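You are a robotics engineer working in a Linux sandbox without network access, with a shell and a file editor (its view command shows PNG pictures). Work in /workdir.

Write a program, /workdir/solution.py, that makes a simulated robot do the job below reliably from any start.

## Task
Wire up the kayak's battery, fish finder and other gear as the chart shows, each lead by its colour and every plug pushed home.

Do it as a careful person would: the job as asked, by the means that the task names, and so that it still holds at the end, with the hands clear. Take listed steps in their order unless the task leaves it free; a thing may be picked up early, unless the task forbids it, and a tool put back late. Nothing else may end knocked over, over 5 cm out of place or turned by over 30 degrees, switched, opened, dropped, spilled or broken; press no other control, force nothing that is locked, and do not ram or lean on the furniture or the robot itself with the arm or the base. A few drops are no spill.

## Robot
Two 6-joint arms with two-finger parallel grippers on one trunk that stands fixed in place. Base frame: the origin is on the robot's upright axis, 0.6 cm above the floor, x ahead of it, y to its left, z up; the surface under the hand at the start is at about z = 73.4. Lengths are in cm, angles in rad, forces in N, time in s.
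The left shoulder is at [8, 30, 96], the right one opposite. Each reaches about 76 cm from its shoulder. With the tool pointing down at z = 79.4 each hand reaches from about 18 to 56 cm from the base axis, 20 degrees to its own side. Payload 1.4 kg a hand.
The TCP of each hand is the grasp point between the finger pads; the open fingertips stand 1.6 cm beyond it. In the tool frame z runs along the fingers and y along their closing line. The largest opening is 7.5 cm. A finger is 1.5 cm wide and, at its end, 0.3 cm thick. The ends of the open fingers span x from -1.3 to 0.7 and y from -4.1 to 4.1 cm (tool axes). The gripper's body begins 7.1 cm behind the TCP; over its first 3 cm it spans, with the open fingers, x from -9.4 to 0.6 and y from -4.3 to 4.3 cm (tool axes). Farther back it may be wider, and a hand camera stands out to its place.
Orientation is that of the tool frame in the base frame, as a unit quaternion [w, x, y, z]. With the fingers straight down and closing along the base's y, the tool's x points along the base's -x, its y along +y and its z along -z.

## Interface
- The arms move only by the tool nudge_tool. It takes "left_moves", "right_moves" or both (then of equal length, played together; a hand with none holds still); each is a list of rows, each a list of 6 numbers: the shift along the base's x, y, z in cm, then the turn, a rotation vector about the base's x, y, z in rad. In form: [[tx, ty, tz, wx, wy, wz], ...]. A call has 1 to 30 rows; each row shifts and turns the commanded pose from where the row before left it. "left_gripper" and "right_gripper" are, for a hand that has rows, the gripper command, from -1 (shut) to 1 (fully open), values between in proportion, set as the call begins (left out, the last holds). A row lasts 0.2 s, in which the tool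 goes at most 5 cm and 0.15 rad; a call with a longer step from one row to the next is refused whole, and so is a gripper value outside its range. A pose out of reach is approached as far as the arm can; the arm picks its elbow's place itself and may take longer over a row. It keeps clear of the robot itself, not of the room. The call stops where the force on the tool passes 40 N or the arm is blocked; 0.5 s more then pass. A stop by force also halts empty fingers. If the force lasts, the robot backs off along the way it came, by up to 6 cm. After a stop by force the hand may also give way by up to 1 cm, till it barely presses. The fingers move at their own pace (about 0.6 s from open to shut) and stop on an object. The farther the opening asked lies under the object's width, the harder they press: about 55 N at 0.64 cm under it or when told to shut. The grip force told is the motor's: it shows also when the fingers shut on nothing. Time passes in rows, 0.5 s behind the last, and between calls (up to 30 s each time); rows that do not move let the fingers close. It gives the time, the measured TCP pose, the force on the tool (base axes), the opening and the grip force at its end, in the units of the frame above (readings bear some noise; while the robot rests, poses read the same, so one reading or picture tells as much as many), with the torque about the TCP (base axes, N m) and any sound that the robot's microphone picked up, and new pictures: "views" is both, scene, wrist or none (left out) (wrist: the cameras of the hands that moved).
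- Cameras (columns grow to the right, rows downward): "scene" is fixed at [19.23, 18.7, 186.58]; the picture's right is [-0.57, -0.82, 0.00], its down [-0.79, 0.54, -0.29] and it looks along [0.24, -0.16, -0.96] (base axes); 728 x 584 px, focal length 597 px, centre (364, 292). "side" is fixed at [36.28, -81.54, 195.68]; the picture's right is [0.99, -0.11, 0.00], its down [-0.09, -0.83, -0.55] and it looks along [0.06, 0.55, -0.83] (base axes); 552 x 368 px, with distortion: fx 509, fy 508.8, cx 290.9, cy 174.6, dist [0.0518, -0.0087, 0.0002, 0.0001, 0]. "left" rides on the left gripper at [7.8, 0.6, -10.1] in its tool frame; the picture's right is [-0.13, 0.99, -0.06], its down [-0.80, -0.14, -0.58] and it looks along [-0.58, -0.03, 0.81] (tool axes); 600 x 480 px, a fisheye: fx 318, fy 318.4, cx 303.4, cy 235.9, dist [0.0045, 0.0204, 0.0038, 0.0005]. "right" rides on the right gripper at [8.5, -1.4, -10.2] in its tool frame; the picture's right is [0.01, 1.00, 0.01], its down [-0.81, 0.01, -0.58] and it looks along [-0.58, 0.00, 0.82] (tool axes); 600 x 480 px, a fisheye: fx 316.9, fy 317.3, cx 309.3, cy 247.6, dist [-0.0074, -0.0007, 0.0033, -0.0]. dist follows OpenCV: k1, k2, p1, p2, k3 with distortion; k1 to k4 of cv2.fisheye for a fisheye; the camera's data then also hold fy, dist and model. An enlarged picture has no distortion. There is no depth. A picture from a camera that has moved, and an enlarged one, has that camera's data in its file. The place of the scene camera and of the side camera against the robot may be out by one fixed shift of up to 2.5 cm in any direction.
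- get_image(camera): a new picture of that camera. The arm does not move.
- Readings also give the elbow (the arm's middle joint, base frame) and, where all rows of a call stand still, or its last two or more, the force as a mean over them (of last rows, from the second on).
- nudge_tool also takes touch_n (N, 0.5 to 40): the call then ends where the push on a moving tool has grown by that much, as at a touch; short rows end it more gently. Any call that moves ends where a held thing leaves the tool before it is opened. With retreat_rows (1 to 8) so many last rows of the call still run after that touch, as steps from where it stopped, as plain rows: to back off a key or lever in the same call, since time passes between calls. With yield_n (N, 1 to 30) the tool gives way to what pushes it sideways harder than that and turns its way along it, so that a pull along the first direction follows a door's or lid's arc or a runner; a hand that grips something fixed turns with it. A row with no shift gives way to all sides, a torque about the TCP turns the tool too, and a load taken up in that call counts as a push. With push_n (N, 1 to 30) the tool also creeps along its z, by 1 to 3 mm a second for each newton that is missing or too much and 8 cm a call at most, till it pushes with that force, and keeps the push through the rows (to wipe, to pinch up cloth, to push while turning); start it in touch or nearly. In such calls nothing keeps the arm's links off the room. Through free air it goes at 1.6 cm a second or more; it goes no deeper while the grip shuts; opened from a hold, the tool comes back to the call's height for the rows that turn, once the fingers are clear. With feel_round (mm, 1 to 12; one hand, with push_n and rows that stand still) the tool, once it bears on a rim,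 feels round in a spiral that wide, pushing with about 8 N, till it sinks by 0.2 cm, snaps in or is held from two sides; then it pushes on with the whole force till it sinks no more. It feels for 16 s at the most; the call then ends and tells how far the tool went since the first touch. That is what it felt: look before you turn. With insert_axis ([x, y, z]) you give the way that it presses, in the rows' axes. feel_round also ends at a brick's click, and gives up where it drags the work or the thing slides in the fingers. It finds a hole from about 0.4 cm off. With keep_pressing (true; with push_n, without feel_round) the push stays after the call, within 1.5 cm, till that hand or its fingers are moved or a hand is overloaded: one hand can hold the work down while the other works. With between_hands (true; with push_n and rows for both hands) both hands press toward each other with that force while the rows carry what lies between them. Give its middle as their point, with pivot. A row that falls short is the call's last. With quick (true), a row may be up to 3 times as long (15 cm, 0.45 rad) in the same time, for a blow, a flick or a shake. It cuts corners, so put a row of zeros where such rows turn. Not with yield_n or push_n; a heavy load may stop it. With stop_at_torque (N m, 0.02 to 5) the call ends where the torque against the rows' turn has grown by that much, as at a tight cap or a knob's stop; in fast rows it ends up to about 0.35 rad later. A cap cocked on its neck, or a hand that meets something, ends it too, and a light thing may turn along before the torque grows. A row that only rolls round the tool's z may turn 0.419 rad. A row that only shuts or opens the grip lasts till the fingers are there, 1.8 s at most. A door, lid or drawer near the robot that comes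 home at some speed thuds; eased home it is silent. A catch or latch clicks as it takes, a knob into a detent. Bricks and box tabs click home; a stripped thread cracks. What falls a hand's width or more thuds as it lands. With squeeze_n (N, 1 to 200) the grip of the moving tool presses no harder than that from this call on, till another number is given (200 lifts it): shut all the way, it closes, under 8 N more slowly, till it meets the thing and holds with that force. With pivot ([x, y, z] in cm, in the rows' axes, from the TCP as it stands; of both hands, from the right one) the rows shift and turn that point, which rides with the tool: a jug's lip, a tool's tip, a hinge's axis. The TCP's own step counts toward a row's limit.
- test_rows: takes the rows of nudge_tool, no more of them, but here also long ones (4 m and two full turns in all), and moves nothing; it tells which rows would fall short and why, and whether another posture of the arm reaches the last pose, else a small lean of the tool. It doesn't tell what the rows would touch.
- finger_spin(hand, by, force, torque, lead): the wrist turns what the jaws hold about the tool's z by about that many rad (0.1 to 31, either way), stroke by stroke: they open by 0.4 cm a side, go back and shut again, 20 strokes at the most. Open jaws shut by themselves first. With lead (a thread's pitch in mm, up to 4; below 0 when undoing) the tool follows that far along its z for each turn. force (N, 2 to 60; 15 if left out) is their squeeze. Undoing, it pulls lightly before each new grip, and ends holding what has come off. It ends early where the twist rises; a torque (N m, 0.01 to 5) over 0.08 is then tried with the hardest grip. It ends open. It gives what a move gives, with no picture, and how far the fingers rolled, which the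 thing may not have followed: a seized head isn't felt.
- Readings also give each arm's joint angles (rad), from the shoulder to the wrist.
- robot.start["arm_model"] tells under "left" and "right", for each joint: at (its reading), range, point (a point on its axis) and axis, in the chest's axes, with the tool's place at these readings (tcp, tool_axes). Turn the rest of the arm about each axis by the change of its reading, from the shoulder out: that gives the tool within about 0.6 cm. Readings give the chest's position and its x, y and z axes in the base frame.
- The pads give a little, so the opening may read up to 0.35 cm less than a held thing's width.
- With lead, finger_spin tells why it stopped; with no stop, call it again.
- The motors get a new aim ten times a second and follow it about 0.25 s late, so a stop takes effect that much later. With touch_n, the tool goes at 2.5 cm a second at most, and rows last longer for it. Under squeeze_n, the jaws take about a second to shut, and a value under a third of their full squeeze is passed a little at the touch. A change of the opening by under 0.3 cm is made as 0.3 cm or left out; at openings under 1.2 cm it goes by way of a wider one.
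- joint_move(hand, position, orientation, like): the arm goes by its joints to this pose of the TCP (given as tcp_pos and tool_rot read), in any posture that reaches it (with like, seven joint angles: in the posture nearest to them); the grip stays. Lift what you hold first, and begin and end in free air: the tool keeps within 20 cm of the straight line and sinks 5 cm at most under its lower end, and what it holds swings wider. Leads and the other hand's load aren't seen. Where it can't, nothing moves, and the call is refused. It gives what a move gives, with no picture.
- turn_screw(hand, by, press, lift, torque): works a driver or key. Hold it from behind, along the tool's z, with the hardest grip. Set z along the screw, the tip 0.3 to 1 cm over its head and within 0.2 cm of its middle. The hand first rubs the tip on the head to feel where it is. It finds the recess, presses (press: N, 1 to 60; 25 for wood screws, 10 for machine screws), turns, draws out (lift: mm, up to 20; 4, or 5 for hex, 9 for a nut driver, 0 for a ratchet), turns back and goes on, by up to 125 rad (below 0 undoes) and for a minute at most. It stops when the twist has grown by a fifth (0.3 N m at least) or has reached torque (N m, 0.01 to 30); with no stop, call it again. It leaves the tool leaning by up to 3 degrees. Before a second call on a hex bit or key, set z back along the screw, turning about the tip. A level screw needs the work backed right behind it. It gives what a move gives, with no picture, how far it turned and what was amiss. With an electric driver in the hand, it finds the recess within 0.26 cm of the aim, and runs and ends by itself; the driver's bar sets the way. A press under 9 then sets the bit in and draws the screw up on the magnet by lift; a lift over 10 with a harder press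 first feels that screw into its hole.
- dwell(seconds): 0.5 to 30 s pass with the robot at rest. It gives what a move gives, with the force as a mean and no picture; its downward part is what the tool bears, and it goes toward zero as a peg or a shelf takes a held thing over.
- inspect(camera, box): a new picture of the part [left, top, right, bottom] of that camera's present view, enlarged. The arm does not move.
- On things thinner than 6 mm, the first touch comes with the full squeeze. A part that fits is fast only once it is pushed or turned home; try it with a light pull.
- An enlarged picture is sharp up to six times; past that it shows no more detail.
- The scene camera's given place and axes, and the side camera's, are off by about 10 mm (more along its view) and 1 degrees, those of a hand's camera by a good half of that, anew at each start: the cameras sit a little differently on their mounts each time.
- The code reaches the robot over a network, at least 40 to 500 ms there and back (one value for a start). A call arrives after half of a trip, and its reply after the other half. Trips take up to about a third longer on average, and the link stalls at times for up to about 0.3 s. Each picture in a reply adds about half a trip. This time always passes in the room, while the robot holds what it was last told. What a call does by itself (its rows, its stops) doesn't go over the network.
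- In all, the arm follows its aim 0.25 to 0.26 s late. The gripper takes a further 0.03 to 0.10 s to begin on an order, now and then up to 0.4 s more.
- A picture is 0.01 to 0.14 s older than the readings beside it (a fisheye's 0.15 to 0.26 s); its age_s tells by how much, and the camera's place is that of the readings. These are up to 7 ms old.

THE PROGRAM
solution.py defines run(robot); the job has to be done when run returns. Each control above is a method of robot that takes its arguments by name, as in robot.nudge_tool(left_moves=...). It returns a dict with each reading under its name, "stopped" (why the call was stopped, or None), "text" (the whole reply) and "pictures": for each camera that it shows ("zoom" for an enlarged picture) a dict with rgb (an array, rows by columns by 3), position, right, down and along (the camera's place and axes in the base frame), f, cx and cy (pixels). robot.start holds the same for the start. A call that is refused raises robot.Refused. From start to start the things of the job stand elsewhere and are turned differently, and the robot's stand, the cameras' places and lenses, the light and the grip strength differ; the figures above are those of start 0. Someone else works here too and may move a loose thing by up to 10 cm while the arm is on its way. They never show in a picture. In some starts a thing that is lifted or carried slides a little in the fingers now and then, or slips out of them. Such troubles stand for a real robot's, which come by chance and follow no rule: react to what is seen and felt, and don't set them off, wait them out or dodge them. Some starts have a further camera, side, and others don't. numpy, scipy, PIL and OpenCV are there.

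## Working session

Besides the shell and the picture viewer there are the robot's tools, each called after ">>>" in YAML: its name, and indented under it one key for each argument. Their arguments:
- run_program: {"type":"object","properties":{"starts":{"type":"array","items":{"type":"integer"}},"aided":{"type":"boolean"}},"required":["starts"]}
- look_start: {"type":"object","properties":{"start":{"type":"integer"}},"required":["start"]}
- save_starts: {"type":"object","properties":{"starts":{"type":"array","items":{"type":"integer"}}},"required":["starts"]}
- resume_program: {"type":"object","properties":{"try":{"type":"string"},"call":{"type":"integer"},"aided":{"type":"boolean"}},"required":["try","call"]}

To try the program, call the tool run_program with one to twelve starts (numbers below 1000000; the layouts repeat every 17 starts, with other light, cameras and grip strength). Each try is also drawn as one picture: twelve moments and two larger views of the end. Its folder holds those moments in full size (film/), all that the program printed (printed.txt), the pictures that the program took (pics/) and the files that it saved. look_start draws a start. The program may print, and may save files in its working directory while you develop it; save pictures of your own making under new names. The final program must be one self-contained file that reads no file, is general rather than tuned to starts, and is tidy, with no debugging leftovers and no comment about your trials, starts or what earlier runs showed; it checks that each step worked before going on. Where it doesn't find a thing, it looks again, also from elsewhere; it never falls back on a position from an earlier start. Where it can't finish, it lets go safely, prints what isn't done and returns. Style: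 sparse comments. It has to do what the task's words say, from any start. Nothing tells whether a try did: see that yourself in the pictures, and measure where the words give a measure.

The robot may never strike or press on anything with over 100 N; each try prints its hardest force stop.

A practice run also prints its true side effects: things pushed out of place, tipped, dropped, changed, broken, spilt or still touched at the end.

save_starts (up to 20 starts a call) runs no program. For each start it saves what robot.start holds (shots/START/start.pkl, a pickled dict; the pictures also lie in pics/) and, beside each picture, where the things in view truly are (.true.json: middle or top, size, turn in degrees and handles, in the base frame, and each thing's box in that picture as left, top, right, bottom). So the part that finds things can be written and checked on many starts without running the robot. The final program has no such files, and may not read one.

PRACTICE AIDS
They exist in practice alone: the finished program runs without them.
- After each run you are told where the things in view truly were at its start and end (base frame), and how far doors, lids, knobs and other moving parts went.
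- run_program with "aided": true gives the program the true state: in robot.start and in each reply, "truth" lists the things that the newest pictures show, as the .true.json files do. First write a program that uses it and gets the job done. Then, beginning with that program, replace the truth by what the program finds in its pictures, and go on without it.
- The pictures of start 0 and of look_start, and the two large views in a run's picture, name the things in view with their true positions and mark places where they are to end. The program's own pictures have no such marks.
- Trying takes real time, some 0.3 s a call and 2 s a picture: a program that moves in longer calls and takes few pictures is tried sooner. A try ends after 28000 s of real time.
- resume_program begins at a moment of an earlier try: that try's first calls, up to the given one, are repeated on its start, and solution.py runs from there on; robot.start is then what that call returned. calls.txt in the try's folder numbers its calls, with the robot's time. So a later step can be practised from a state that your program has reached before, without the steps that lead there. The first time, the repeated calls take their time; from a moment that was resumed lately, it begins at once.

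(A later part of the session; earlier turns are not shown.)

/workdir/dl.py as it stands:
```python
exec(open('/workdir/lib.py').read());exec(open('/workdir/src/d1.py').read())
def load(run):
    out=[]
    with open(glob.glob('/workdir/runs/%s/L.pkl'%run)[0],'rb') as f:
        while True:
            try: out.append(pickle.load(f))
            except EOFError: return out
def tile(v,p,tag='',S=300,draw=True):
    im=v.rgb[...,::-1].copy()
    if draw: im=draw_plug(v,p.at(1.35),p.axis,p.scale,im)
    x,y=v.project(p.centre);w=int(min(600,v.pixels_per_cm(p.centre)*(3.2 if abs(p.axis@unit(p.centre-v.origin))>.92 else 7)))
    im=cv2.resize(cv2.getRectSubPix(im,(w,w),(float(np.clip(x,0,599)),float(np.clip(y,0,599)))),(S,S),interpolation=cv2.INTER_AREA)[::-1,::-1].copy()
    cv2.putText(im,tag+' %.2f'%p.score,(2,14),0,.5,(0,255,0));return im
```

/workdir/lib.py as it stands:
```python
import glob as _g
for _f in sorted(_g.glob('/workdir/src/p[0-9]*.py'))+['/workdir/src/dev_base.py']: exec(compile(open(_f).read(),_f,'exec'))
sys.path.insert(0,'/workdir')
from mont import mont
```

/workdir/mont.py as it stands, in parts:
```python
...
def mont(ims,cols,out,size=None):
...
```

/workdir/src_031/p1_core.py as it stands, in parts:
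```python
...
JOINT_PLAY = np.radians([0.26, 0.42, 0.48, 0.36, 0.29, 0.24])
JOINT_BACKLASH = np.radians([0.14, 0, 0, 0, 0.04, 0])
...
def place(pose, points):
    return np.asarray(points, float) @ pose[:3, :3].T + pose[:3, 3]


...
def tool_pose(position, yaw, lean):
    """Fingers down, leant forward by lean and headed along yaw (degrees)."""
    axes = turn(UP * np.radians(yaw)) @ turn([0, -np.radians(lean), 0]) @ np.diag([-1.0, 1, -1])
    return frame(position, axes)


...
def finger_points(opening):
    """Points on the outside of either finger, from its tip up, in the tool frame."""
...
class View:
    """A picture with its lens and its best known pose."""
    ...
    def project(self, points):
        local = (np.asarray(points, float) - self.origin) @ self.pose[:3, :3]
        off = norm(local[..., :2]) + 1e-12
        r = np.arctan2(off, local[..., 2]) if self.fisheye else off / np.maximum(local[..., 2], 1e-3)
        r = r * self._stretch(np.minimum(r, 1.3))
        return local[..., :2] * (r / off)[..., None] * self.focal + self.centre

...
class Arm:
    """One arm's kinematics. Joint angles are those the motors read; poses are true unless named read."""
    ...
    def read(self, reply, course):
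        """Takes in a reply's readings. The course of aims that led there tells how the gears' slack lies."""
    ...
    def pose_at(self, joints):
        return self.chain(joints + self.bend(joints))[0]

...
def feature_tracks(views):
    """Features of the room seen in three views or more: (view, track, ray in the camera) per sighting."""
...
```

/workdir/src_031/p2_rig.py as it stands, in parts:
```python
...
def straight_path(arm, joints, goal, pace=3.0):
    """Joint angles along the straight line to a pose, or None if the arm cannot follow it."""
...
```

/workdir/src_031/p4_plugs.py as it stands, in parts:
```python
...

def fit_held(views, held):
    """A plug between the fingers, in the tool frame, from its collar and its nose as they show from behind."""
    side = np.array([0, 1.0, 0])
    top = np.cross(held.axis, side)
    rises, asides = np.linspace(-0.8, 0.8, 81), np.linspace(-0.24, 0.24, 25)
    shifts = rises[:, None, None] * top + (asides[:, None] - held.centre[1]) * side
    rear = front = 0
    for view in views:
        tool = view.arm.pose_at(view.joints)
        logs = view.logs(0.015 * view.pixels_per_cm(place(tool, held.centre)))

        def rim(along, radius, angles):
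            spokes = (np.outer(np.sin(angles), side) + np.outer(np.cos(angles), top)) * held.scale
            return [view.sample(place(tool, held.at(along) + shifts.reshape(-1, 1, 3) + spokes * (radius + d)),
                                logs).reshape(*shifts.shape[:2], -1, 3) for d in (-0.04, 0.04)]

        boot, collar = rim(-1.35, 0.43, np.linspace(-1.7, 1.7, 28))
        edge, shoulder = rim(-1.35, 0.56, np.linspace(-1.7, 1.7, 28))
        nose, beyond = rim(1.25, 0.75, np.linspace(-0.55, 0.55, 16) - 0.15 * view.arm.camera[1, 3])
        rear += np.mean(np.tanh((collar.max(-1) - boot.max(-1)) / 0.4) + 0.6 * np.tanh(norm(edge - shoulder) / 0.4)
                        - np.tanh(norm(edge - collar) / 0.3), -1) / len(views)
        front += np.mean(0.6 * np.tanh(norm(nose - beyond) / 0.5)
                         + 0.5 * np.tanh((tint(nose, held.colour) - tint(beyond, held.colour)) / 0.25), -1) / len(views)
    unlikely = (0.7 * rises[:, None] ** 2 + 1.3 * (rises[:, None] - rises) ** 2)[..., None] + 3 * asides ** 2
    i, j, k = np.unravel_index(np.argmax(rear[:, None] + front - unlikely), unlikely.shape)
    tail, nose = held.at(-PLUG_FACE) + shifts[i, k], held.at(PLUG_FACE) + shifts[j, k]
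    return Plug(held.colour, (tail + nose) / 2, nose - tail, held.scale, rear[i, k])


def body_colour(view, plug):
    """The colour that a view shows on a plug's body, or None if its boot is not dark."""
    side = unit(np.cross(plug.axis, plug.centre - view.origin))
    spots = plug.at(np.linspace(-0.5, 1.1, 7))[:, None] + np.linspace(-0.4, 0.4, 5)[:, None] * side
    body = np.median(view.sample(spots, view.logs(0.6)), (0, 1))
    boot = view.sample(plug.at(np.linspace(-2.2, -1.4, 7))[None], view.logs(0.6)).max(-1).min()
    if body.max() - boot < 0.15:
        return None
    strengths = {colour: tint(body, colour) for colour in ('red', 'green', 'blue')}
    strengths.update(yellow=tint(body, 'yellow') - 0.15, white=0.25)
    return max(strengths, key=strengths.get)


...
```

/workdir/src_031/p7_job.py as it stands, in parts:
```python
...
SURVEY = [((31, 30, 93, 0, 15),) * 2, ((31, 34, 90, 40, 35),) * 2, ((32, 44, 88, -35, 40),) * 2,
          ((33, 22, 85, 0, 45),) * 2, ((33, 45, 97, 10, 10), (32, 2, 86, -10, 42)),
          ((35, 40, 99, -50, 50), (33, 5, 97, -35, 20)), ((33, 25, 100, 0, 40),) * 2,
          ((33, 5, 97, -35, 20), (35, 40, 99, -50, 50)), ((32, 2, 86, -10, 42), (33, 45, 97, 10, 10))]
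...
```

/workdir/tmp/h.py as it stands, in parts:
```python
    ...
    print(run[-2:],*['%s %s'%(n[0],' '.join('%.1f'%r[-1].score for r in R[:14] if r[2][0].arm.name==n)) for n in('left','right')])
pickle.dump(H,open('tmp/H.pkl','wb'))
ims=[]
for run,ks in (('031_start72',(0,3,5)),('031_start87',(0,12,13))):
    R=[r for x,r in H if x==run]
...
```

View /workdir/tmp/lk.png

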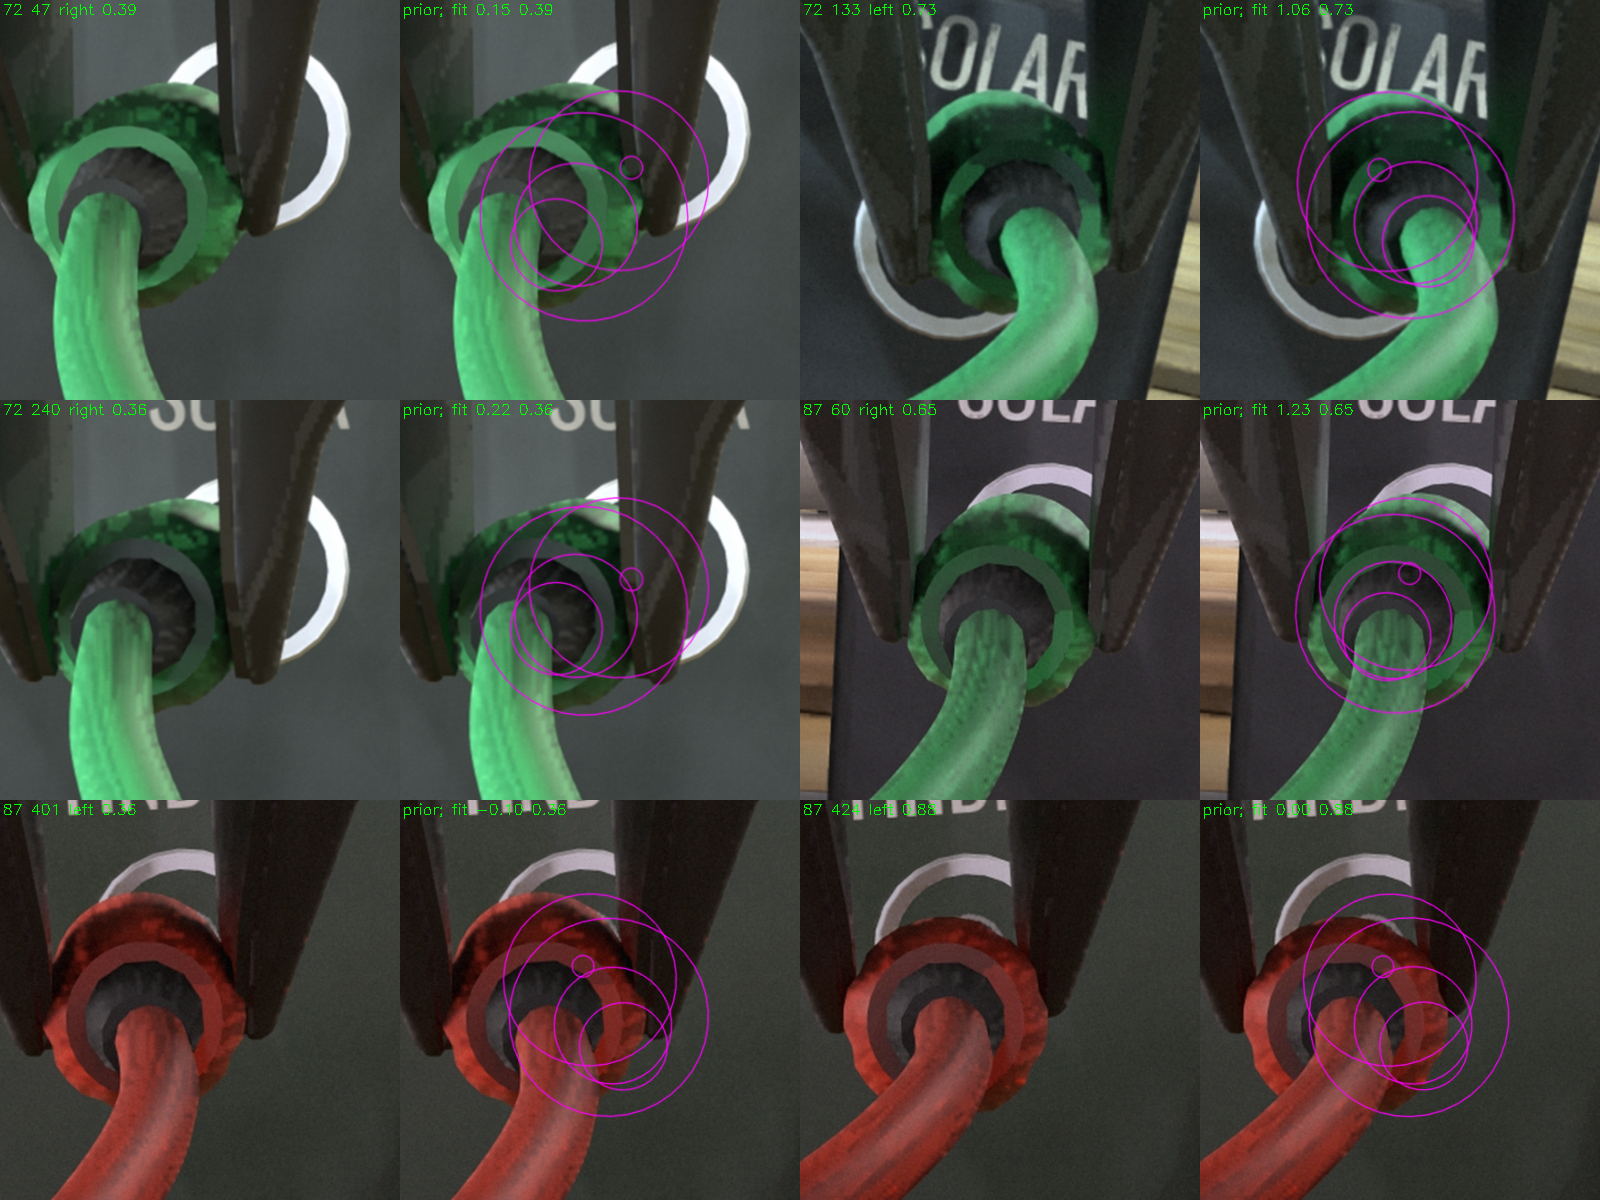

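```bash
cd /workdir && sed -n '/^class View/,$p' src/p1*.py
```

```text
class View:
    """A picture with its lens and its best known pose."""

    def __init__(self, picture, arm=None):
        self.rgb = np.ascontiguousarray(picture['rgb'], np.uint8)
        self.size = np.array(self.rgb.shape[1::-1])
        self.focal = np.array([picture['f'], picture.get('fy', picture['f'])])
        self.centre = np.array([picture['cx'], picture['cy']]) - 0.5
        self.fisheye = picture.get('model') == 'fisheye'
        self.dist = np.asarray(picture.get('dist', [0, 0]), float)[:4 if self.fisheye else 2]
        self.pose = camera_pose(picture)
        self.blurred = {}
        self.fingers = np.zeros(self.rgb.shape[:2], np.uint8)
        self.arm = arm
        if arm:
            self.joints = arm.nearest_joints(self.pose @ np.linalg.inv(arm.mount), arm.joints) - arm.slack
            self.pose = arm.camera_at(self.joints)
            for finger in place(arm.pose_at(self.joints), finger_points(arm.opening)):
                cv2.fillConvexPoly(self.fingers, cv2.convexHull(self.project(finger).clip(-9999, 9999).astype(np.int32)), 1)

    @property
    def origin(self):
        return self.pose[:3, 3]

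    @property
    def grey(self):
        return cv2.cvtColor(self.rgb, cv2.COLOR_RGB2GRAY)

    def logs(self, blur):
        """The picture's logarithm, blurred by about so many pixels."""
        level = round(3 * np.log(max(blur, 0.5)))
        if level not in self.blurred:
            self.blurred[level] = np.log(cv2.GaussianBlur(self.rgb.astype(np.float32), (0, 0), np.exp(level / 3)) + 10)
        return self.blurred[level]

    def _stretch(self, r):
        return 1 + sum(k * r ** (2 * i + 2) for i, k in enumerate(self.dist))

    def project(self, points):
        local = (np.asarray(points, float) - self.origin) @ self.pose[:3, :3]
        off = norm(local[..., :2]) + 1e-12
        r = np.arctan2(off, local[..., 2]) if self.fisheye else off / np.maximum(local[..., 2], 1e-3)
        r = r * self._stretch(np.minimum(r, 1.3))
        return local[..., :2] * (r / off)[..., None] * self.focal + self.centre

    def rays(self, pixels):
        flat = (np.asarray(pixels, float) - self.centre) / self.focal
        r = seen = norm(flat) + 1e-12
        for _ in range(10):
            r = seen / self._stretch(r)
        if self.fisheye:
            r = np.tan(np.minimum(r, 1.5))
        local = np.concatenate([flat * (r / seen)[..., None], np.ones(r.shape + (1,))], -1)
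        return unit(local) @ self.pose[:3, :3].T

    def on_level(self, pixels, z):
        rays = self.rays(pixels)
        return self.origin + rays * ((z - self.origin[2]) / np.minimum(rays[..., 2:], -1e-3))

    def shows(self, points, margin=0):
        pixels = self.project(points)
        column, row = np.moveaxis(pixels.clip(0, self.size - 1).astype(int), -1, 0)
        return np.all((pixels >= margin) & (pixels < self.size - 1 - margin), -1) & (self.fingers[row, column] == 0)

    def pixels_per_cm(self, point):
        across = unit(np.cross(point - self.origin, self.pose[:3, 2] + 1e-6))
        return norm(self.project(point + 0.1 * across) - self.project(point)) * 10

    def sample(self, points, image=None):
        pixels = self.project(points).astype(np.float32)
        return cv2.remap(self.rgb if image is None else image, pixels, None, cv2.INTER_LINEAR,
                         borderMode=cv2.BORDER_REPLICATE)


# ---------------------------------------------------------------- arms

class Arm:
    """One arm's kinematics. Joint angles are those the motors read; poses are true unless named read."""

    def __init__(self, start, name):
        model = start['arm_model'][name]
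        chest = frame(start['chest position'], np.array(start['chest axes']).T)
        self.name = name
        self.side = 1 if name == 'left' else -1
        self.home = np.array(model['at'])[JOINTS]
        self.limits = np.array(model['range'])[JOINTS].T
        self.limits[0, 2] = LEAST_ELBOW
        self.points = place(chest, model['point'])[JOINTS]
        self.axes = unit(np.array(model['axis'])[JOINTS] @ chest[:3, :3].T)
        self.tool = chest @ frame(model['tcp'], Rotation.from_matrix(np.array(model['tool_axes']).T).as_matrix())
        self.mount = np.linalg.inv(self.tool) @ camera_pose(start['pictures'][name])
        self.errors = np.zeros(12)  # joint offsets, then the camera's shift and turn on its mount
        self.droop = np.zeros(6)  # the middle of the band in which friction holds each joint behind its aim
        self.joints = self.home
        self.read(start, [self.home])
        self.aim, self.aim_known = self.joints, True

    def read(self, reply, course):
        """Takes in a reply's readings. The course of aims that led there tells how the gears' slack lies."""
        w, x, y, z = reply[self.name + '_tool_rot']
        pose = frame(reply[self.name + '_tcp_pos'], Rotation.from_quat([x, y, z, w]).as_matrix())
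        motors = self.nearest_joints(pose, np.array(reply[self.name + '_joint angles'])[JOINTS])
        moved = motors - self.joints
        for aim in course:
            moved = np.where(np.abs(course[-1] - aim) > 2.2 * JOINT_PLAY, course[-1] - aim, moved)
        self.slack = moved.clip(-JOINT_BACKLASH, JOINT_BACKLASH)
        self.joints = motors - self.slack
        self.force = np.array(reply[self.name + '_force'])
        self.opening = reply[self.name + '_grip_width']

    def chain(self, joints):
        """The tool's pose and each joint's point and axis."""
        axes, shift, points, spins = np.eye(3), np.zeros(3), [], []
        for point, axis, angle in zip(self.points, self.axes, joints - self.home):
            points.append(axes @ point + shift)
            spins.append(axes @ axis)
            axes = axes @ turn(axis * angle)
            shift = points[-1] - axes @ point
        return frame(shift, axes) @ self.tool, np.array(points), np.array(spins)

    def jacobian(self, joints, at=None):
        pose, points, spins = self.chain(joints)
        return np.r_[np.cross(spins, (pose[:3, 3] if at is None else at) - points).T, spins.T]

    def nearest_joints(self, read_pose, joints):
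        weight = np.array([0.05] * 3 + [1.0] * 3)
        for _ in range(25):
            pose, points, spins = self.chain(joints)
            miss = step_between(pose, read_pose) * weight
            if np.abs(miss).max() < 2e-5:
                break
            slope = np.c_[np.cross(spins, pose[:3, 3] - points), spins] * weight
            change = np.linalg.solve(slope @ slope.T + 1e-4 * np.eye(6), slope @ miss)
            joints = joints + change / max(1, np.abs(change).max() / 0.5)
        return joints

    def bend(self, joints):
        """How far the links lie from the motors' readings: offsets, and sag under their weight."""
        pose, points, spins = self.chain(joints)
        centres = np.array([points[0], (points[1] + points[2]) / 2, (points[2] + points[3]) / 2,
                            points[4], points[5], points[5] + 4 * pose[:3, 2]])
        weights = np.triu(np.tile([0, 14.4, 9.6, 4.6, 3.9, 5.9], (6, 1)))
        levers = (weights @ centres - weights.sum(1)[:, None] * points) / 100
        torque = np.sum(spins * np.cross(levers, -UP), 1)
        sag = np.array([0, 0.045, 0.04, 0.25, 0, 0]) * torque
        sag[4] = 0.2 * np.tanh(torque[4] / 0.1)
        return self.errors[:6] + np.radians(sag)

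    def pose_at(self, joints):
        return self.chain(joints + self.bend(joints))[0]

    @property
    def pose(self):
        return self.pose_at(self.joints)

    @property
    def camera(self):
        """The camera's pose in the tool frame."""
        return stepped(self.mount, self.errors[6:])

    def camera_at(self, joints):
        return self.pose_at(joints) @ self.camera

    def loading(self, joints, point, direction):
        """The joints' torques per newton that a point of the tool pushes with, and the most that they can push."""
        torques = direction @ self.jacobian(joints, place(self.chain(joints)[0], point))[:3] / 100
        room = np.minimum(MOST_LAG, np.where(torques > 0, self.limits[1] - joints, joints - self.limits[0]) - 0.06)
        return torques, np.min(np.maximum(room, 0.03) * JOINT_STIFFNESS / (np.abs(torques) + 1e-6))

    def joints_for(self, pose, near=None, margin=0.03):
        """The readings at which the tool truly is at this pose, or None if it is out of reach."""
        if near is None:
            bearing = yaw_of(place(pose, [-4.4, 0, -16]) - self.points[0])
            twist = (yaw_of(pose[:3, 1]) - 90 - bearing + 180) % 360 - 180
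            near = np.array([np.radians(bearing) * self.axes[0, 2], 0.3, 2.1, 0.3, np.pi / 2,
                             np.radians(twist) * self.axes[5, 2]])
        links = self.nearest_joints(pose, near)
        if np.abs(self.chain(links)[0] - pose).max() > 0.01:
            return None
        joints = links - self.bend(links)
        return joints if np.all((joints > self.limits[0] + margin) & (joints < self.limits[1] - margin)) else None


# ---------------------------------------------------------------- self-calibration

def feature_tracks(views):
    """Features of the room seen in three views or more: (view, track, ray in the camera) per sighting."""
    sift = cv2.SIFT_create(1500, contrastThreshold=0.02)
    rays, marks = [], []
    for view in views:
        stack = np.array([v.grey for v in views if v.arm is view.arm])
        room = cv2.erode((np.percentile(stack, 85, axis=0) > 90).astype(np.uint8), np.ones((9, 9)))
        points, found = sift.detectAndCompute(view.grey, room)
        if found is None:
            points, found = [], np.zeros((0, 128), np.float32)
        pixels = np.reshape([p.pt for p in points], (-1, 2)) - 0.25
        rays.append(view.rays(pixels) @ view.pose[:3, :3])
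        marks.append(np.sqrt(found / found.sum(1, keepdims=True)))
    first = np.cumsum([0] + [len(r) for r in rays])
    links = [np.zeros((0, 2), int)]
    for a, b in itertools.combinations(range(len(views)), 2):
        if min(len(rays[a]), len(rays[b])) < 20:
            continue
        likeness = marks[a] @ marks[b].T
        i, j = np.arange(len(likeness)), likeness.argmax(1)
        keep, best = likeness.argmax(0)[j] == i, likeness[i, j]
        likeness[i, j] = 0
        keep &= 1 - best < 0.55 * (1 - likeness.max(1))
        keep &= norm(rays[a] - rays[b][j]) > (0.02 if views[a].arm is views[b].arm else 0)
        i, j = i[keep], j[keep]
        if len(i) >= 14:
            flat = [r[:, :2] / r[:, 2:] for r in (rays[a][i], rays[b][j])]
            agree = cv2.findEssentialMat(*flat, np.eye(3), cv2.RANSAC, 0.999, 0.004)[1]
            if agree is not None and agree.sum() >= 14:
                links.append(np.c_[i + first[a], j + first[b]][agree.ravel() > 0])
    links = np.concatenate(links)
    graph = sparse.coo_matrix((np.ones(len(links)), links.T), shape=(first[-1],) * 2)
    track = connected_components(graph, directed=False)[1]
    seen_in = np.repeat(np.arange(len(views)), np.diff(first))
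    spread = np.bincount(np.unique(np.c_[track, seen_in], axis=0)[:, 0])
    keep = ((spread >= 3) & (np.bincount(track) <= spread * 1.2))[track]
    return seen_in[keep], np.unique(track[keep], return_inverse=True)[1], np.concatenate(rays)[keep]


def calibrate(arms, views):
    """Bundle adjustment of both arms' joint offsets and camera mounts. Gives the agreeing sightings per arm."""
    seen_in, track, rays = feature_tracks(views)
    if len(track) < 100:
        return [0, 0]
    count, marks = len(views), track.max() + 1
    own = [slice(0, 12) if v.arm is arms[0] else slice(12, 24) for v in views]
    state = np.r_[arms[0].errors, arms[1].errors, np.zeros(6 * count)]
    prior = np.r_[CALIBRATION_SPREAD, CALIBRATION_SPREAD, np.tile([0.06] * 3 + [0.002] * 3, count)] ** -2

    def sightings():
        arms[0].errors, arms[1].errors = state[:12].copy(), state[12:24].copy()
        for view, wobble in zip(views, state[24:].reshape(-1, 6)):
            view.pose = stepped(view.arm.camera_at(view.joints), wobble)
        poses = np.array([v.pose for v in views])[seen_in]
        return poses[:, :3, 3], np.einsum('nij,nj->ni', poses[:, :3, :3], rays)

    def rough_points(origins, directions):
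        lead = np.unique(track, return_index=True)[1]
        trials = origins[lead] + directions[lead] * np.geomspace(10, 500, 60)[:, None, None]
        cost = [np.bincount(track, norm(unit(t[track] - origins) - directions)) for t in trials]
        return trials[np.argmin(cost, 0), np.arange(marks)]

    def blocks(values, index):
        return sparse.bsr_matrix((values, index, np.arange(len(index) + 1)),
                                 shape=(3 * len(index), values.shape[2] * (count if index is seen_in else marks)))

    for k in range(40):
        origins, directions = sightings()
        if k in (0, 8):
            points = rough_points(origins, directions)
        reach = norm(points[track] - origins)
        towards = unit(points[track] - origins)
        miss = towards - directions
        weight = 500 / np.hypot(1, norm(miss) / max(0.0015, 0.05 * 0.8 ** k))[:, None, None]
        slope = (np.eye(3) - towards[:, :, None] * towards[:, None]) / reach[:, None, None] * weight
        by_point = blocks(slope, track)
        by_view = blocks(np.concatenate([-slope, skew(directions) * weight], 2), seen_in)
        spread = np.c_[np.zeros((6 * count, 24)), np.eye(6 * count)]
        for i, view in enumerate(views):
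            links = view.joints + view.arm.bend(view.joints)
            on_mount = np.kron(np.eye(2), view.arm.chain(links)[0][:3, :3])
            spread[6 * i:6 * i + 6, own[i]] = np.c_[view.arm.jacobian(links, view.origin), on_mount]
        far = np.bincount(track, reach) / np.bincount(track)
        inverse = (by_point.T @ by_point + sparse.diags(np.repeat(10 / far ** 2, 3))).tobsr((3, 3))
        inverse.data = np.linalg.inv(inverse.data)
        mixed, residual = by_view.T @ by_point, (miss * weight[:, 0]).ravel()
        reduced = (by_view.T @ by_view - mixed @ inverse @ mixed.T).toarray()
        pull = by_view.T @ residual - mixed @ (inverse @ (by_point.T @ residual))
        change = -np.linalg.solve(spread.T @ reduced @ spread + np.diag(prior), spread.T @ pull + prior * state)
        moves = -(inverse @ (by_point.T @ residual + mixed.T @ (spread @ change))).reshape(-1, 3)
        points = points + moves / np.maximum(1, norm(moves) / (0.3 * far))[:, None]
        state += change
    sightings()
    agreeing = np.bincount(seen_in[norm(miss) < 0.004], minlength=count)
    return [sum(n for n, v in zip(agreeing, views) if v.arm is arm) for arm in arms]
```

```bash
cd /workdir && grep -n "CALIBRATION_SPREAD =" src/p1*.py; cat > tmp/h2.py <<'E'
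exec(open('dl.py').read())
import inspect
src=open('src/p4_plugs.py').read();src=src[src.index('def fit_held'):src.index('def body_colour')]
exec(src.replace('np.linspace(-0.24, 0.24, 25)','np.linspace(-0.7, 0.7, 57)').replace('3 * asides','0.3 * asides').replace('-0.8, 0.8, 81','-0.6,0.6,41'))
H=pickle.load(open('tmp/H.pkl','rb'));O={}
for run in sorted({h[0] for h in H}):
    for n in ('left','right'):
        R=[r for x,r in H if x==run and r[2][0].arm.name==n][:4];a=R[0][2][0].arm
        F=[fit_held(r[2],r[3]) for r in R];y=[f.centre[1] for f in F];up=[(f.centre-r[3].centre)@np.cross(r[3].axis,[0,1,0]) for f,r in zip(F,R)]
        O[run,n]=np.median(y)
        print(run[-2:],n[0],'y%5.2f ±%.2f up%5.2f'%(np.median(y),np.std(y),np.median(up)),np.degrees(a.errors[:6]).round(1),a.errors[6:9].round(1),np.degrees(a.errors[9:]).round(1))
pickle.dump(O,open('tmp/O.pkl','wb'))
E
python3 tmp/h2.py | tr -s ' '
```

```text
20:CALIBRATION_SPREAD = np.r_[np.radians([1.3, 0.4, 0.3, 2.5, 1.3, 2.5]), [0.4] * 3, [0.009] * 3]
59 l y 0.15 ±0.01 up-0.03 [-0.8 0.1 0.1 2.2 -1.3 -4.9] [ 0.6 -0.5 -0.1] [ 0.1 -0.1 0.4]
59 r y 0.15 ±0.00 up-0.04 [ 1.3 0.1 -0.2 1. 1.8 0.6] [-0.1 0.2 -0.1] [-0. 0.1 -0. ]
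60 l y 0.10 ±0.01 up 0.02 [ 0.6 0.1 -0. -0.8 1.5 -1. ] [ 0.2 -0.1 -1. ] [-0.2 0.2 0.1]
60 r y 0.12 ±0.00 up-0.04 [ 0.1 0.2 -0.1 -0.1 0.8 -0.8] [-0.2 0.6 -0.5] [ 0.1 -0.1 -0.2]
61 l y 0.05 ±0.00 up 0.03 [-0.7 -0.1 0.1 1.8 -0.2 2.7] [-0.8 -0. 0.1] [ 0. 0.4 -0.1]
61 r y 0.12 ±0.03 up-0.01 [ 1. -0.1 -0.1 0.7 1.4 -0.4] [0.1 0.1 0.3] [-0.7 -0.4 -0.1]
62 l y 0.12 ±0.01 up 0.04 [-0.4 0.1 0.2 2.9 0.6 4.2] [-0.2 -0.5 -0.2] [-0.1 0.1 0. ]
62 r y 0.06 ±0.01 up 0.02 [ 0.7 -0.1 0.3 2. 1.2 3.1] [ 0.1 -0.1 -0.3] [0.5 0.2 0.2]
63 l y-0.05 ±0.01 up-0.01 [ 1. 0.4 -0.2 2.4 1. -3.1] [-0.1 0.5 0.1] [ 0.2 0.1 -0.1]
63 r y 0.06 ±0.01 up-0.00 [-0.1 0.2 -0. 4.1 1.5 0.4] [ 0.2 1.1 -0.7] [ 0.5 0. -0.4]
64 l y 0.15 ±0.01 up-0.03 [-0.4 0.1 0.2 2.1 0.3 0.7] [-0. 0.2 -0.3] [-0.2 -0.1 -0.1]
64 r y 0.03 ±0.02 up 0.00 [ 0.5 0. 0.4 0.6 -0.4 0.4] [ 0.5 -0.1 -0.6] [0.6 0.4 0. ]
65 l y 0.05 ±0.01 up 0.04 [ 0.1 0.3 0.1 -2.5 1.2 1.3] [-0.4 -0.3 0.5] [0.2 0.4 0. ]
65 r y 0.25 ±0.01 up 0.05 [ 0.6 0.4 -0.1 -2.9 1.4 -1.2] [ 0.1 0.3 -0.3] [ 0.1 -0.3 -0.2]
66 l y 0.03 ±0.01 up 0.06 [-0.2 0.5 0.1 -1.9 -0.1 1. ] [-0.2 0.2 -0.5] [-0.3 -0.1 -0.1]
66 r y 0.12 ±0.01 up-0.03 [ 0. 0.3 0.2 -2.3 -0.3 -0.3] [ 0.6 -0. -0.1] [-0.1 0.3 -0. ]
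67 l y 0.10 ±0.00 up 0.04 [ 1.3 0.2 0.1 -1.1 1.1 1.8] [ 0.6 -0.6 -0.3] [-0.1 0.1 0.2]
67 r y 0.15 ±0.01 up 0.06 [-1. 0.4 0. 1.3 -0. 1. ] [-0. 0.3 -0.1] [ 0.5 -0.5 -0.1]
68 l y-0.05 ±0.03 up 0.02 [-1.5 0.4 0. 4.5 1.6 -2.6] [-0.6 0.1 -0.2] [-0.2 0.3 0.1]
68 r y 0.05 ±0.00 up 0.01 [ 2.3 -0. -0.1 -0.5 0.4 0.2] [-0.2 0. 0.3] [0.5 0.3 0. ]
69 l y-0.03 ±0.01 up-0.01 [ 0.4 -0.1 -0.2 1.7 -0.4 -0.2] [ 0.1 0.3 -1. ] [-0.1 -0. -0.1]
69 r y 0.10 ±0.01 up-0.01 [-0.6 -0.1 -0.1 3. 0.2 0.4] [-0.6 0.6 0.5] [-0.2 -0. -0.2]
70 l y 0.20 ±0.01 up 0.03 [ 1.4 -0.2 0.1 -3.3 -0.7 2.9] [-0.7 -0. 0.1] [ 0.4 0.2 -0.1]
70 r y 0.01 ±0.01 up 0.01 [-2.3 -0.2 0.6 0.6 -1.8 0.2] [ 0.2 -0.4 0.3] [-0. -0.6 0.1]
71 l y 0.10 ±0.00 up 0.00 [ 0.5 0.3 0. -1.2 0. -1.7] [-0.7 -0.4 0.4] [ 0.6 -0.3 0.2]
71 r y 0.14 ±0.01 up-0.09 [-0.2 0.3 0.1 0.1 1.1 2.6] [-0.7 -0. -0.2] [0.6 0.4 0.1]
72 l y-0.03 ±0.00 up 0.01 [ 1.9 0.3 -0.3 -1. 2.4 -1.6] [ 1.6 0. -1.4] [ 0.4 -0. 0.1]
72 r y 0.34 ±0.03 up 0.04 [-1.2 0.3 0. 1.4 -0.6 -4.3] [ 0.4 -0.6 -0.2] [0.4 0.1 0. ]
73 l y-0.03 ±0.01 up 0.01 [-0. -0.1 0.2 0.9 0.3 0.6] [-0.4 0.4 -0.4] [ 0.1 0.4 -0.2]
73 r y-0.06 ±0.02 up-0.01 [-0.6 -0. 0.2 1.2 -1.5 4.4] [-0.5 -0.3 1.2] [ 0.3 -0.3 0.3]
74 l y 0.20 ±0.01 up-0.03 [ 1.4 -0.3 0. -4.4 0.4 2.5] [-0.2 -0. -0.2] [-0.2 -0.5 -0.1]
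74 r y 0.25 ±0.00 up 0.02 [-2.2 -0. 0.1 0.1 -1.6 0. ] [ 0.1 0.3 -0.1] [-0.4 -0.4 -0.1]
75 l y 0.05 ±0.01 up 0.04 [-2.3 0.6 0. 1.3 -1.5 1.3] [-0. 0.2 -0.4] [ 0.2 0.1 -0.1]
75 r y 0.05 ±0.01 up-0.03 [ 1.5 0.2 0.4 -3.1 -0.6 -0.6] [ 0.3 -0.1 -0.1] [ 0.7 -0.7 0. ]
76 l y 0.04 ±0.02 up 0.10 [-0.8 0.1 -0. 2.4 -1.2 -5.4] [-0.7 0.2 0.4] [0.5 0.4 0.1]
76 r y 0.22 ±0.00 up 0.00 [ 1.1 0.1 -0.1 0.8 1.8 0.2] [-0.9 -0.3 0.5] [-0.4 0.4 0.1]
77 l y 0.00 ±0.01 up 0.01 [ 0.9 0.2 0.1 -0.9 1.6 -1.5] [-0.3 -0. -0. ] [ 0.9 -0.2 0.1]
77 r y 0.20 ±0.00 up 0.09 [ 0. 0.3 -0. -0.2 0.8 -1. ] [-0.7 0.3 0.7] [ 0.1 -0.4 -0.1]
79 l y 0.07 ±0.00 up-0.01 [-0.3 0.1 0.1 3. 0.6 4. ] [ 0.1 0.1 -0.3] [-0.1 -0.3 -0.2]
79 r y 0.11 ±0.01 up 0.03 [ 0.5 -0.2 0.2 2. 1.1 3. ] [ 0.2 -0.3 -0.2] [-0. 0.6 0.2]
81 l y 0.10 ±0.02 up 0.05 [-0.5 0.1 0. 2.3 0.3 0.7] [ 0.3 0.3 -0.9] [ 0.1 -0.2 -0.1]
81 r y 0.05 ±0.01 up-0.01 [ 0.6 -0. 0.3 0.7 -0.3 0.6] [ 0.2 -0.2 0.4] [ 0.2 -0.1 0.1]
83 l y 0.05 ±0.01 up 0.04 [-0.3 0.4 0.1 -1.9 -0.1 1.4] [-1. 0.3 0.9] [-0.2 -0.4 -0.2]
83 r y 0.11 ±0.01 up-0.01 [-0. 0.3 0.3 -2.3 -0.4 -0.5] [ 0.1 0.2 -0.6] [-0.4 -0.2 -0.1]
85 l y-0.03 ±0.01 up-0.01 [-1.5 0.3 0.1 4.5 1.6 -2.8] [ 0.3 0.4 -0.6] [ 0.3 -0.1 -0. ]
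85 r y 0.15 ±0.01 up-0.00 [ 2.2 -0.1 0. -0.6 0.4 0.2] [-0.7 0.4 1.1] [-0.5 0.1 -0.1]
87 l y 0.49 ±0.01 up 0.01 [ 1.7 -0.2 -0. -3.1 -0.6 3.4] [ 0.4 0.4 -0.5] [ 0.5 -0.1 -0.3]
87 r y-0.04 ±0.02 up-0.07 [-2.4 -0. 0.4 0.7 -1.8 0.9] [ 0.4 -0.1 -0.3] [-0.2 0.2 0. ]
```

```bash
cd /workdir && cat > tmp/h3.py <<'E'
exec(open('dl.py').read())
ims=[]
for run,i in (('031_start87',0),('031_start72',1),('031_start85',0),('031_start73',1)):
    R=[r for r in load(run) if r[0]=='look']
    for r in (R[0],R[14]):
        v=r[2][i];a=v.arm;T=a.pose_at(v.joints);c=v.project(place(T,[0,0,1.])).astype(int)
        im=cv2.resize(v.rgb[c[1]-30:c[1]+40,c[0]-105:c[0]+105,::-1],None,fx=4,fy=4,interpolation=cv2.INTER_CUBIC)
        for p in v.project(place(T,finger_points(a.opening)[:,:8].reshape(-1,3))): cv2.circle(im,tuple(int(x) for x in (p-c+[105.5,30.5])*4),2,(255,0,255),-1)
        cv2.putText(im,'%s %s %.2f'%(run,a.name,a.opening),(300,20),0,.6,(0,255,0),2);ims.append(im)
mont(ims,2,'tmp/lk.png')
E
python3 tmp/h3.py
```

```text
(no output)
```

View /workdir/tmp/lk.png

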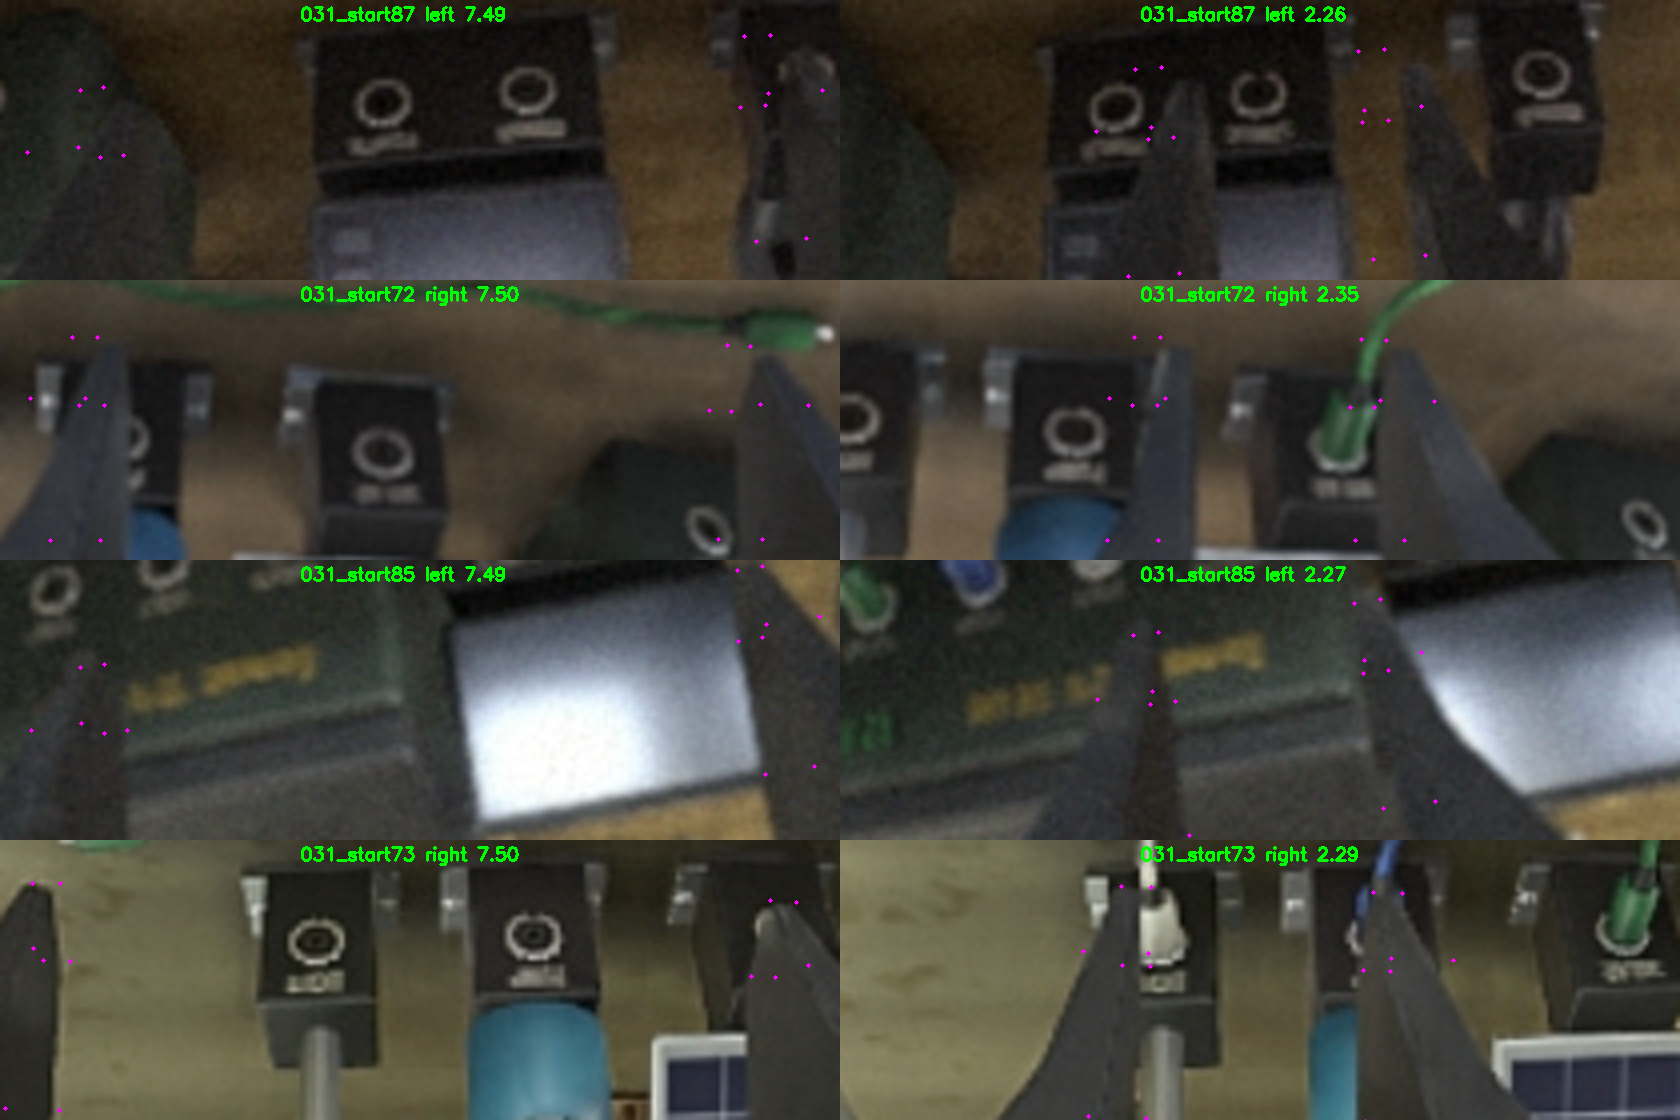

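```bash
cd /workdir; ls runs/031_start87/pics | head -30 | tr '\n' ' '; ls runs/031_start87/pics | wc -l; cat runs/031_start87/pics/$(ls runs/031_start87/pics | grep left.json | sed -n 2p) | tr -d ' \n' | cut -c1-600; sed -n 1,88p src/p1*.py | grep -v '^$' | head -75
```

```text
000_left.json 000_left.png 000_right.json 000_right.png 000_scene.json 000_scene.png 000_side.json 000_side.png 002_left.json 002_left.png 003_right.json 003_right.png 005_left.json 005_left.png 007_right.json 007_right.png 009_left.json 009_left.png 010_right.json 010_right.png 013_left.json 013_left.png 014_right.json 014_right.png 016_left.json 016_left.png 017_right.json 017_right.png 020_left.json 020_left.png 1034
{"position":[20.74,30.47,100.9],"right":[0.0519,0.9963,0.0688],"down":[0.5568,-0.0861,0.8263],"along":[0.8291,-0.0045,-0.5592],"f":323.0,"cx":310.7,"cy":240.7,"fy":323.5,"dist":[0.0053,-0.0059,0.0022,0.0005],"model":"fisheye","age_s":0.236}
"""Wires the kayak's gear as its chart shows. Lengths are in cm, in the base frame."""
import itertools
from contextlib import suppress
import cv2
import numpy as np
from scipy import ndimage, sparse
from scipy.optimize import least_squares, linear_sum_assignment
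from scipy.sparse.csgraph import connected_components
from scipy.spatial.transform import Rotation
UP = np.array([0.0, 0.0, 1.0])
JOINTS = [0, 1, 3, 4, 5, 6]
JOINT_PLAY = np.radians([0.26, 0.42, 0.48, 0.36, 0.29, 0.24])
JOINT_BACKLASH = np.radians([0.14, 0, 0, 0, 0.04, 0])
JOINT_STIFFNESS = np.array([80.0, 80, 80, 10, 10, 10])
JOINT_FLEX = np.radians([0.045, 0.045, 0.04, 0.22, 0.22, 0.22])
MOST_LAG = 0.46  # rad; an arm counts as blocked when a joint lags little more than this
LEAST_ELBOW = 0.5  # rad; a straighter elbow may fold the wrong way
CALIBRATION_SPREAD = np.r_[np.radians([1.3, 0.4, 0.3, 2.5, 1.3, 2.5]), [0.4] * 3, [0.009] * 3]
class Trouble(Exception):
    """A step did not work."""
# ---------------------------------------------------------------- geometry
def norm(v):
    return np.linalg.norm(v, axis=-1)
def unit(v):
    v = np.asarray(v, float)
    return v / (np.linalg.norm(v, axis=-1, keepdims=True) + 1e-12)
def turn(vector):
    return cv2.Rodrigues(np.asarray(vector, float))[0]
def turn_vector(matrix):
    return Rotation.from_matrix(matrix).as_rotvec()
def skew(v):
    return np.cross(np.eye(3), v[..., None, :])
def frame(position, axes):
    pose = np.eye(4)
    pose[:3, :3], pose[:3, 3] = axes, position
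    return pose
def place(pose, points):
    return np.asarray(points, float) @ pose[:3, :3].T + pose[:3, 3]
def shifted(pose, shift):
    return frame(pose[:3, 3] + shift, pose[:3, :3])
def step_between(a, b):
    return np.r_[b[:3, 3] - a[:3, 3], turn_vector(b[:3, :3] @ a[:3, :3].T)]
def stepped(pose, step):
    return frame(pose[:3, 3] + step[:3], turn(step[3:]) @ pose[:3, :3])
def heading(yaw, rise=0.0):
    yaw, rise = np.radians([yaw, rise])
    return np.array([np.cos(yaw) * np.cos(rise), np.sin(yaw) * np.cos(rise), np.sin(rise)])
def yaw_of(v):
    return np.degrees(np.arctan2(v[1], v[0]))
def rise_of(v):
    return np.degrees(np.arcsin(np.clip(unit(v)[2], -1, 1)))
def angle_between(a, b):
    return np.degrees(np.arccos(np.clip(unit(a) @ unit(b), -1, 1)))
```

```bash
cd /workdir && cat > tmp/f0.py <<'E'
exec(open('dl.py').read())
import json
def survey_views(run):
    st=pickle.load(open('runs/%s/start.pkl'%run,'rb'));arms=[Arm(st,'left'),Arm(st,'right')];V=[]
    for i,a in enumerate(arms):
        V.append([View(st['pictures'][a.name],a)])
        for f,stop in zip(sorted(glob.glob('runs/%s/pics/0??_%s.json'%(run,a.name)))[1:],SURVEY):
            p=json.load(open(f));p['rgb']=cv2.imread(f[:-4]+'png')[...,::-1]
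            x,y,z,yaw,lean=stop[i];path=straight_path(a,a.joints,tool_pose([x,y*a.side,z],yaw*a.side,lean)) or [a.joints]
            moved=np.zeros(6)
            for aim in [a.joints]+path: moved=np.where(np.abs(path[-1]-aim)>.5*JOINT_PLAY,path[-1]-aim,moved)
            a.slack=moved.clip(-JOINT_BACKLASH,JOINT_BACKLASH);a.joints=path[-1];V[-1].append(View(p,a))
    return arms,[v for pair in zip(*V) for v in pair]
RUNS=[d[5:] for d in sorted(glob.glob('runs/028*')+glob.glob('runs/031*'))]
if __name__=='__main__':
    D={}
    for run in RUNS:
        arms,V=survey_views(run);old=pickle.load(open('runs/%s/S27.pkl'%run,'rb'))['arms']
        tr=feature_tracks(V)
        for a,b in zip(arms,old): a.errors=b.errors
        D[run]=arms,V,tr
    View.__getstate__=lambda s:{k:v for k,v in s.__dict__.items() if k not in('blurred','fingers')}
    pickle.dump(D,open('tmp/SV.pkl','wb'))
    ims=[]
    for run in RUNS[::3]+RUNS[-1:]:
        arms,V,_=D[run];a=arms[0];W=[v for v in V if v.arm is a];v=W[0];v.pose=a.camera
        S=np.percentile([w.grey for w in W],85,axis=0).astype(np.uint8)
        for f in finger_points(7.5):
            c=v.project(f[:8].mean(0)).astype(int);im=cv2.cvtColor(cv2.resize(S[c[1]-22:c[1]+50,c[0]-35:c[0]+35],None,fx=4,fy=4),cv2.COLOR_GRAY2BGR)
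            cv2.polylines(im,[cv2.convexHull(np.int32((v.project(f[:12])-c+[35.5,22.5])*4))],True,(255,0,255));ims.append(im)
    mont(ims,6,'tmp/lk.png')
E
python3 tmp/f0.py
```

```text
(no output)
```

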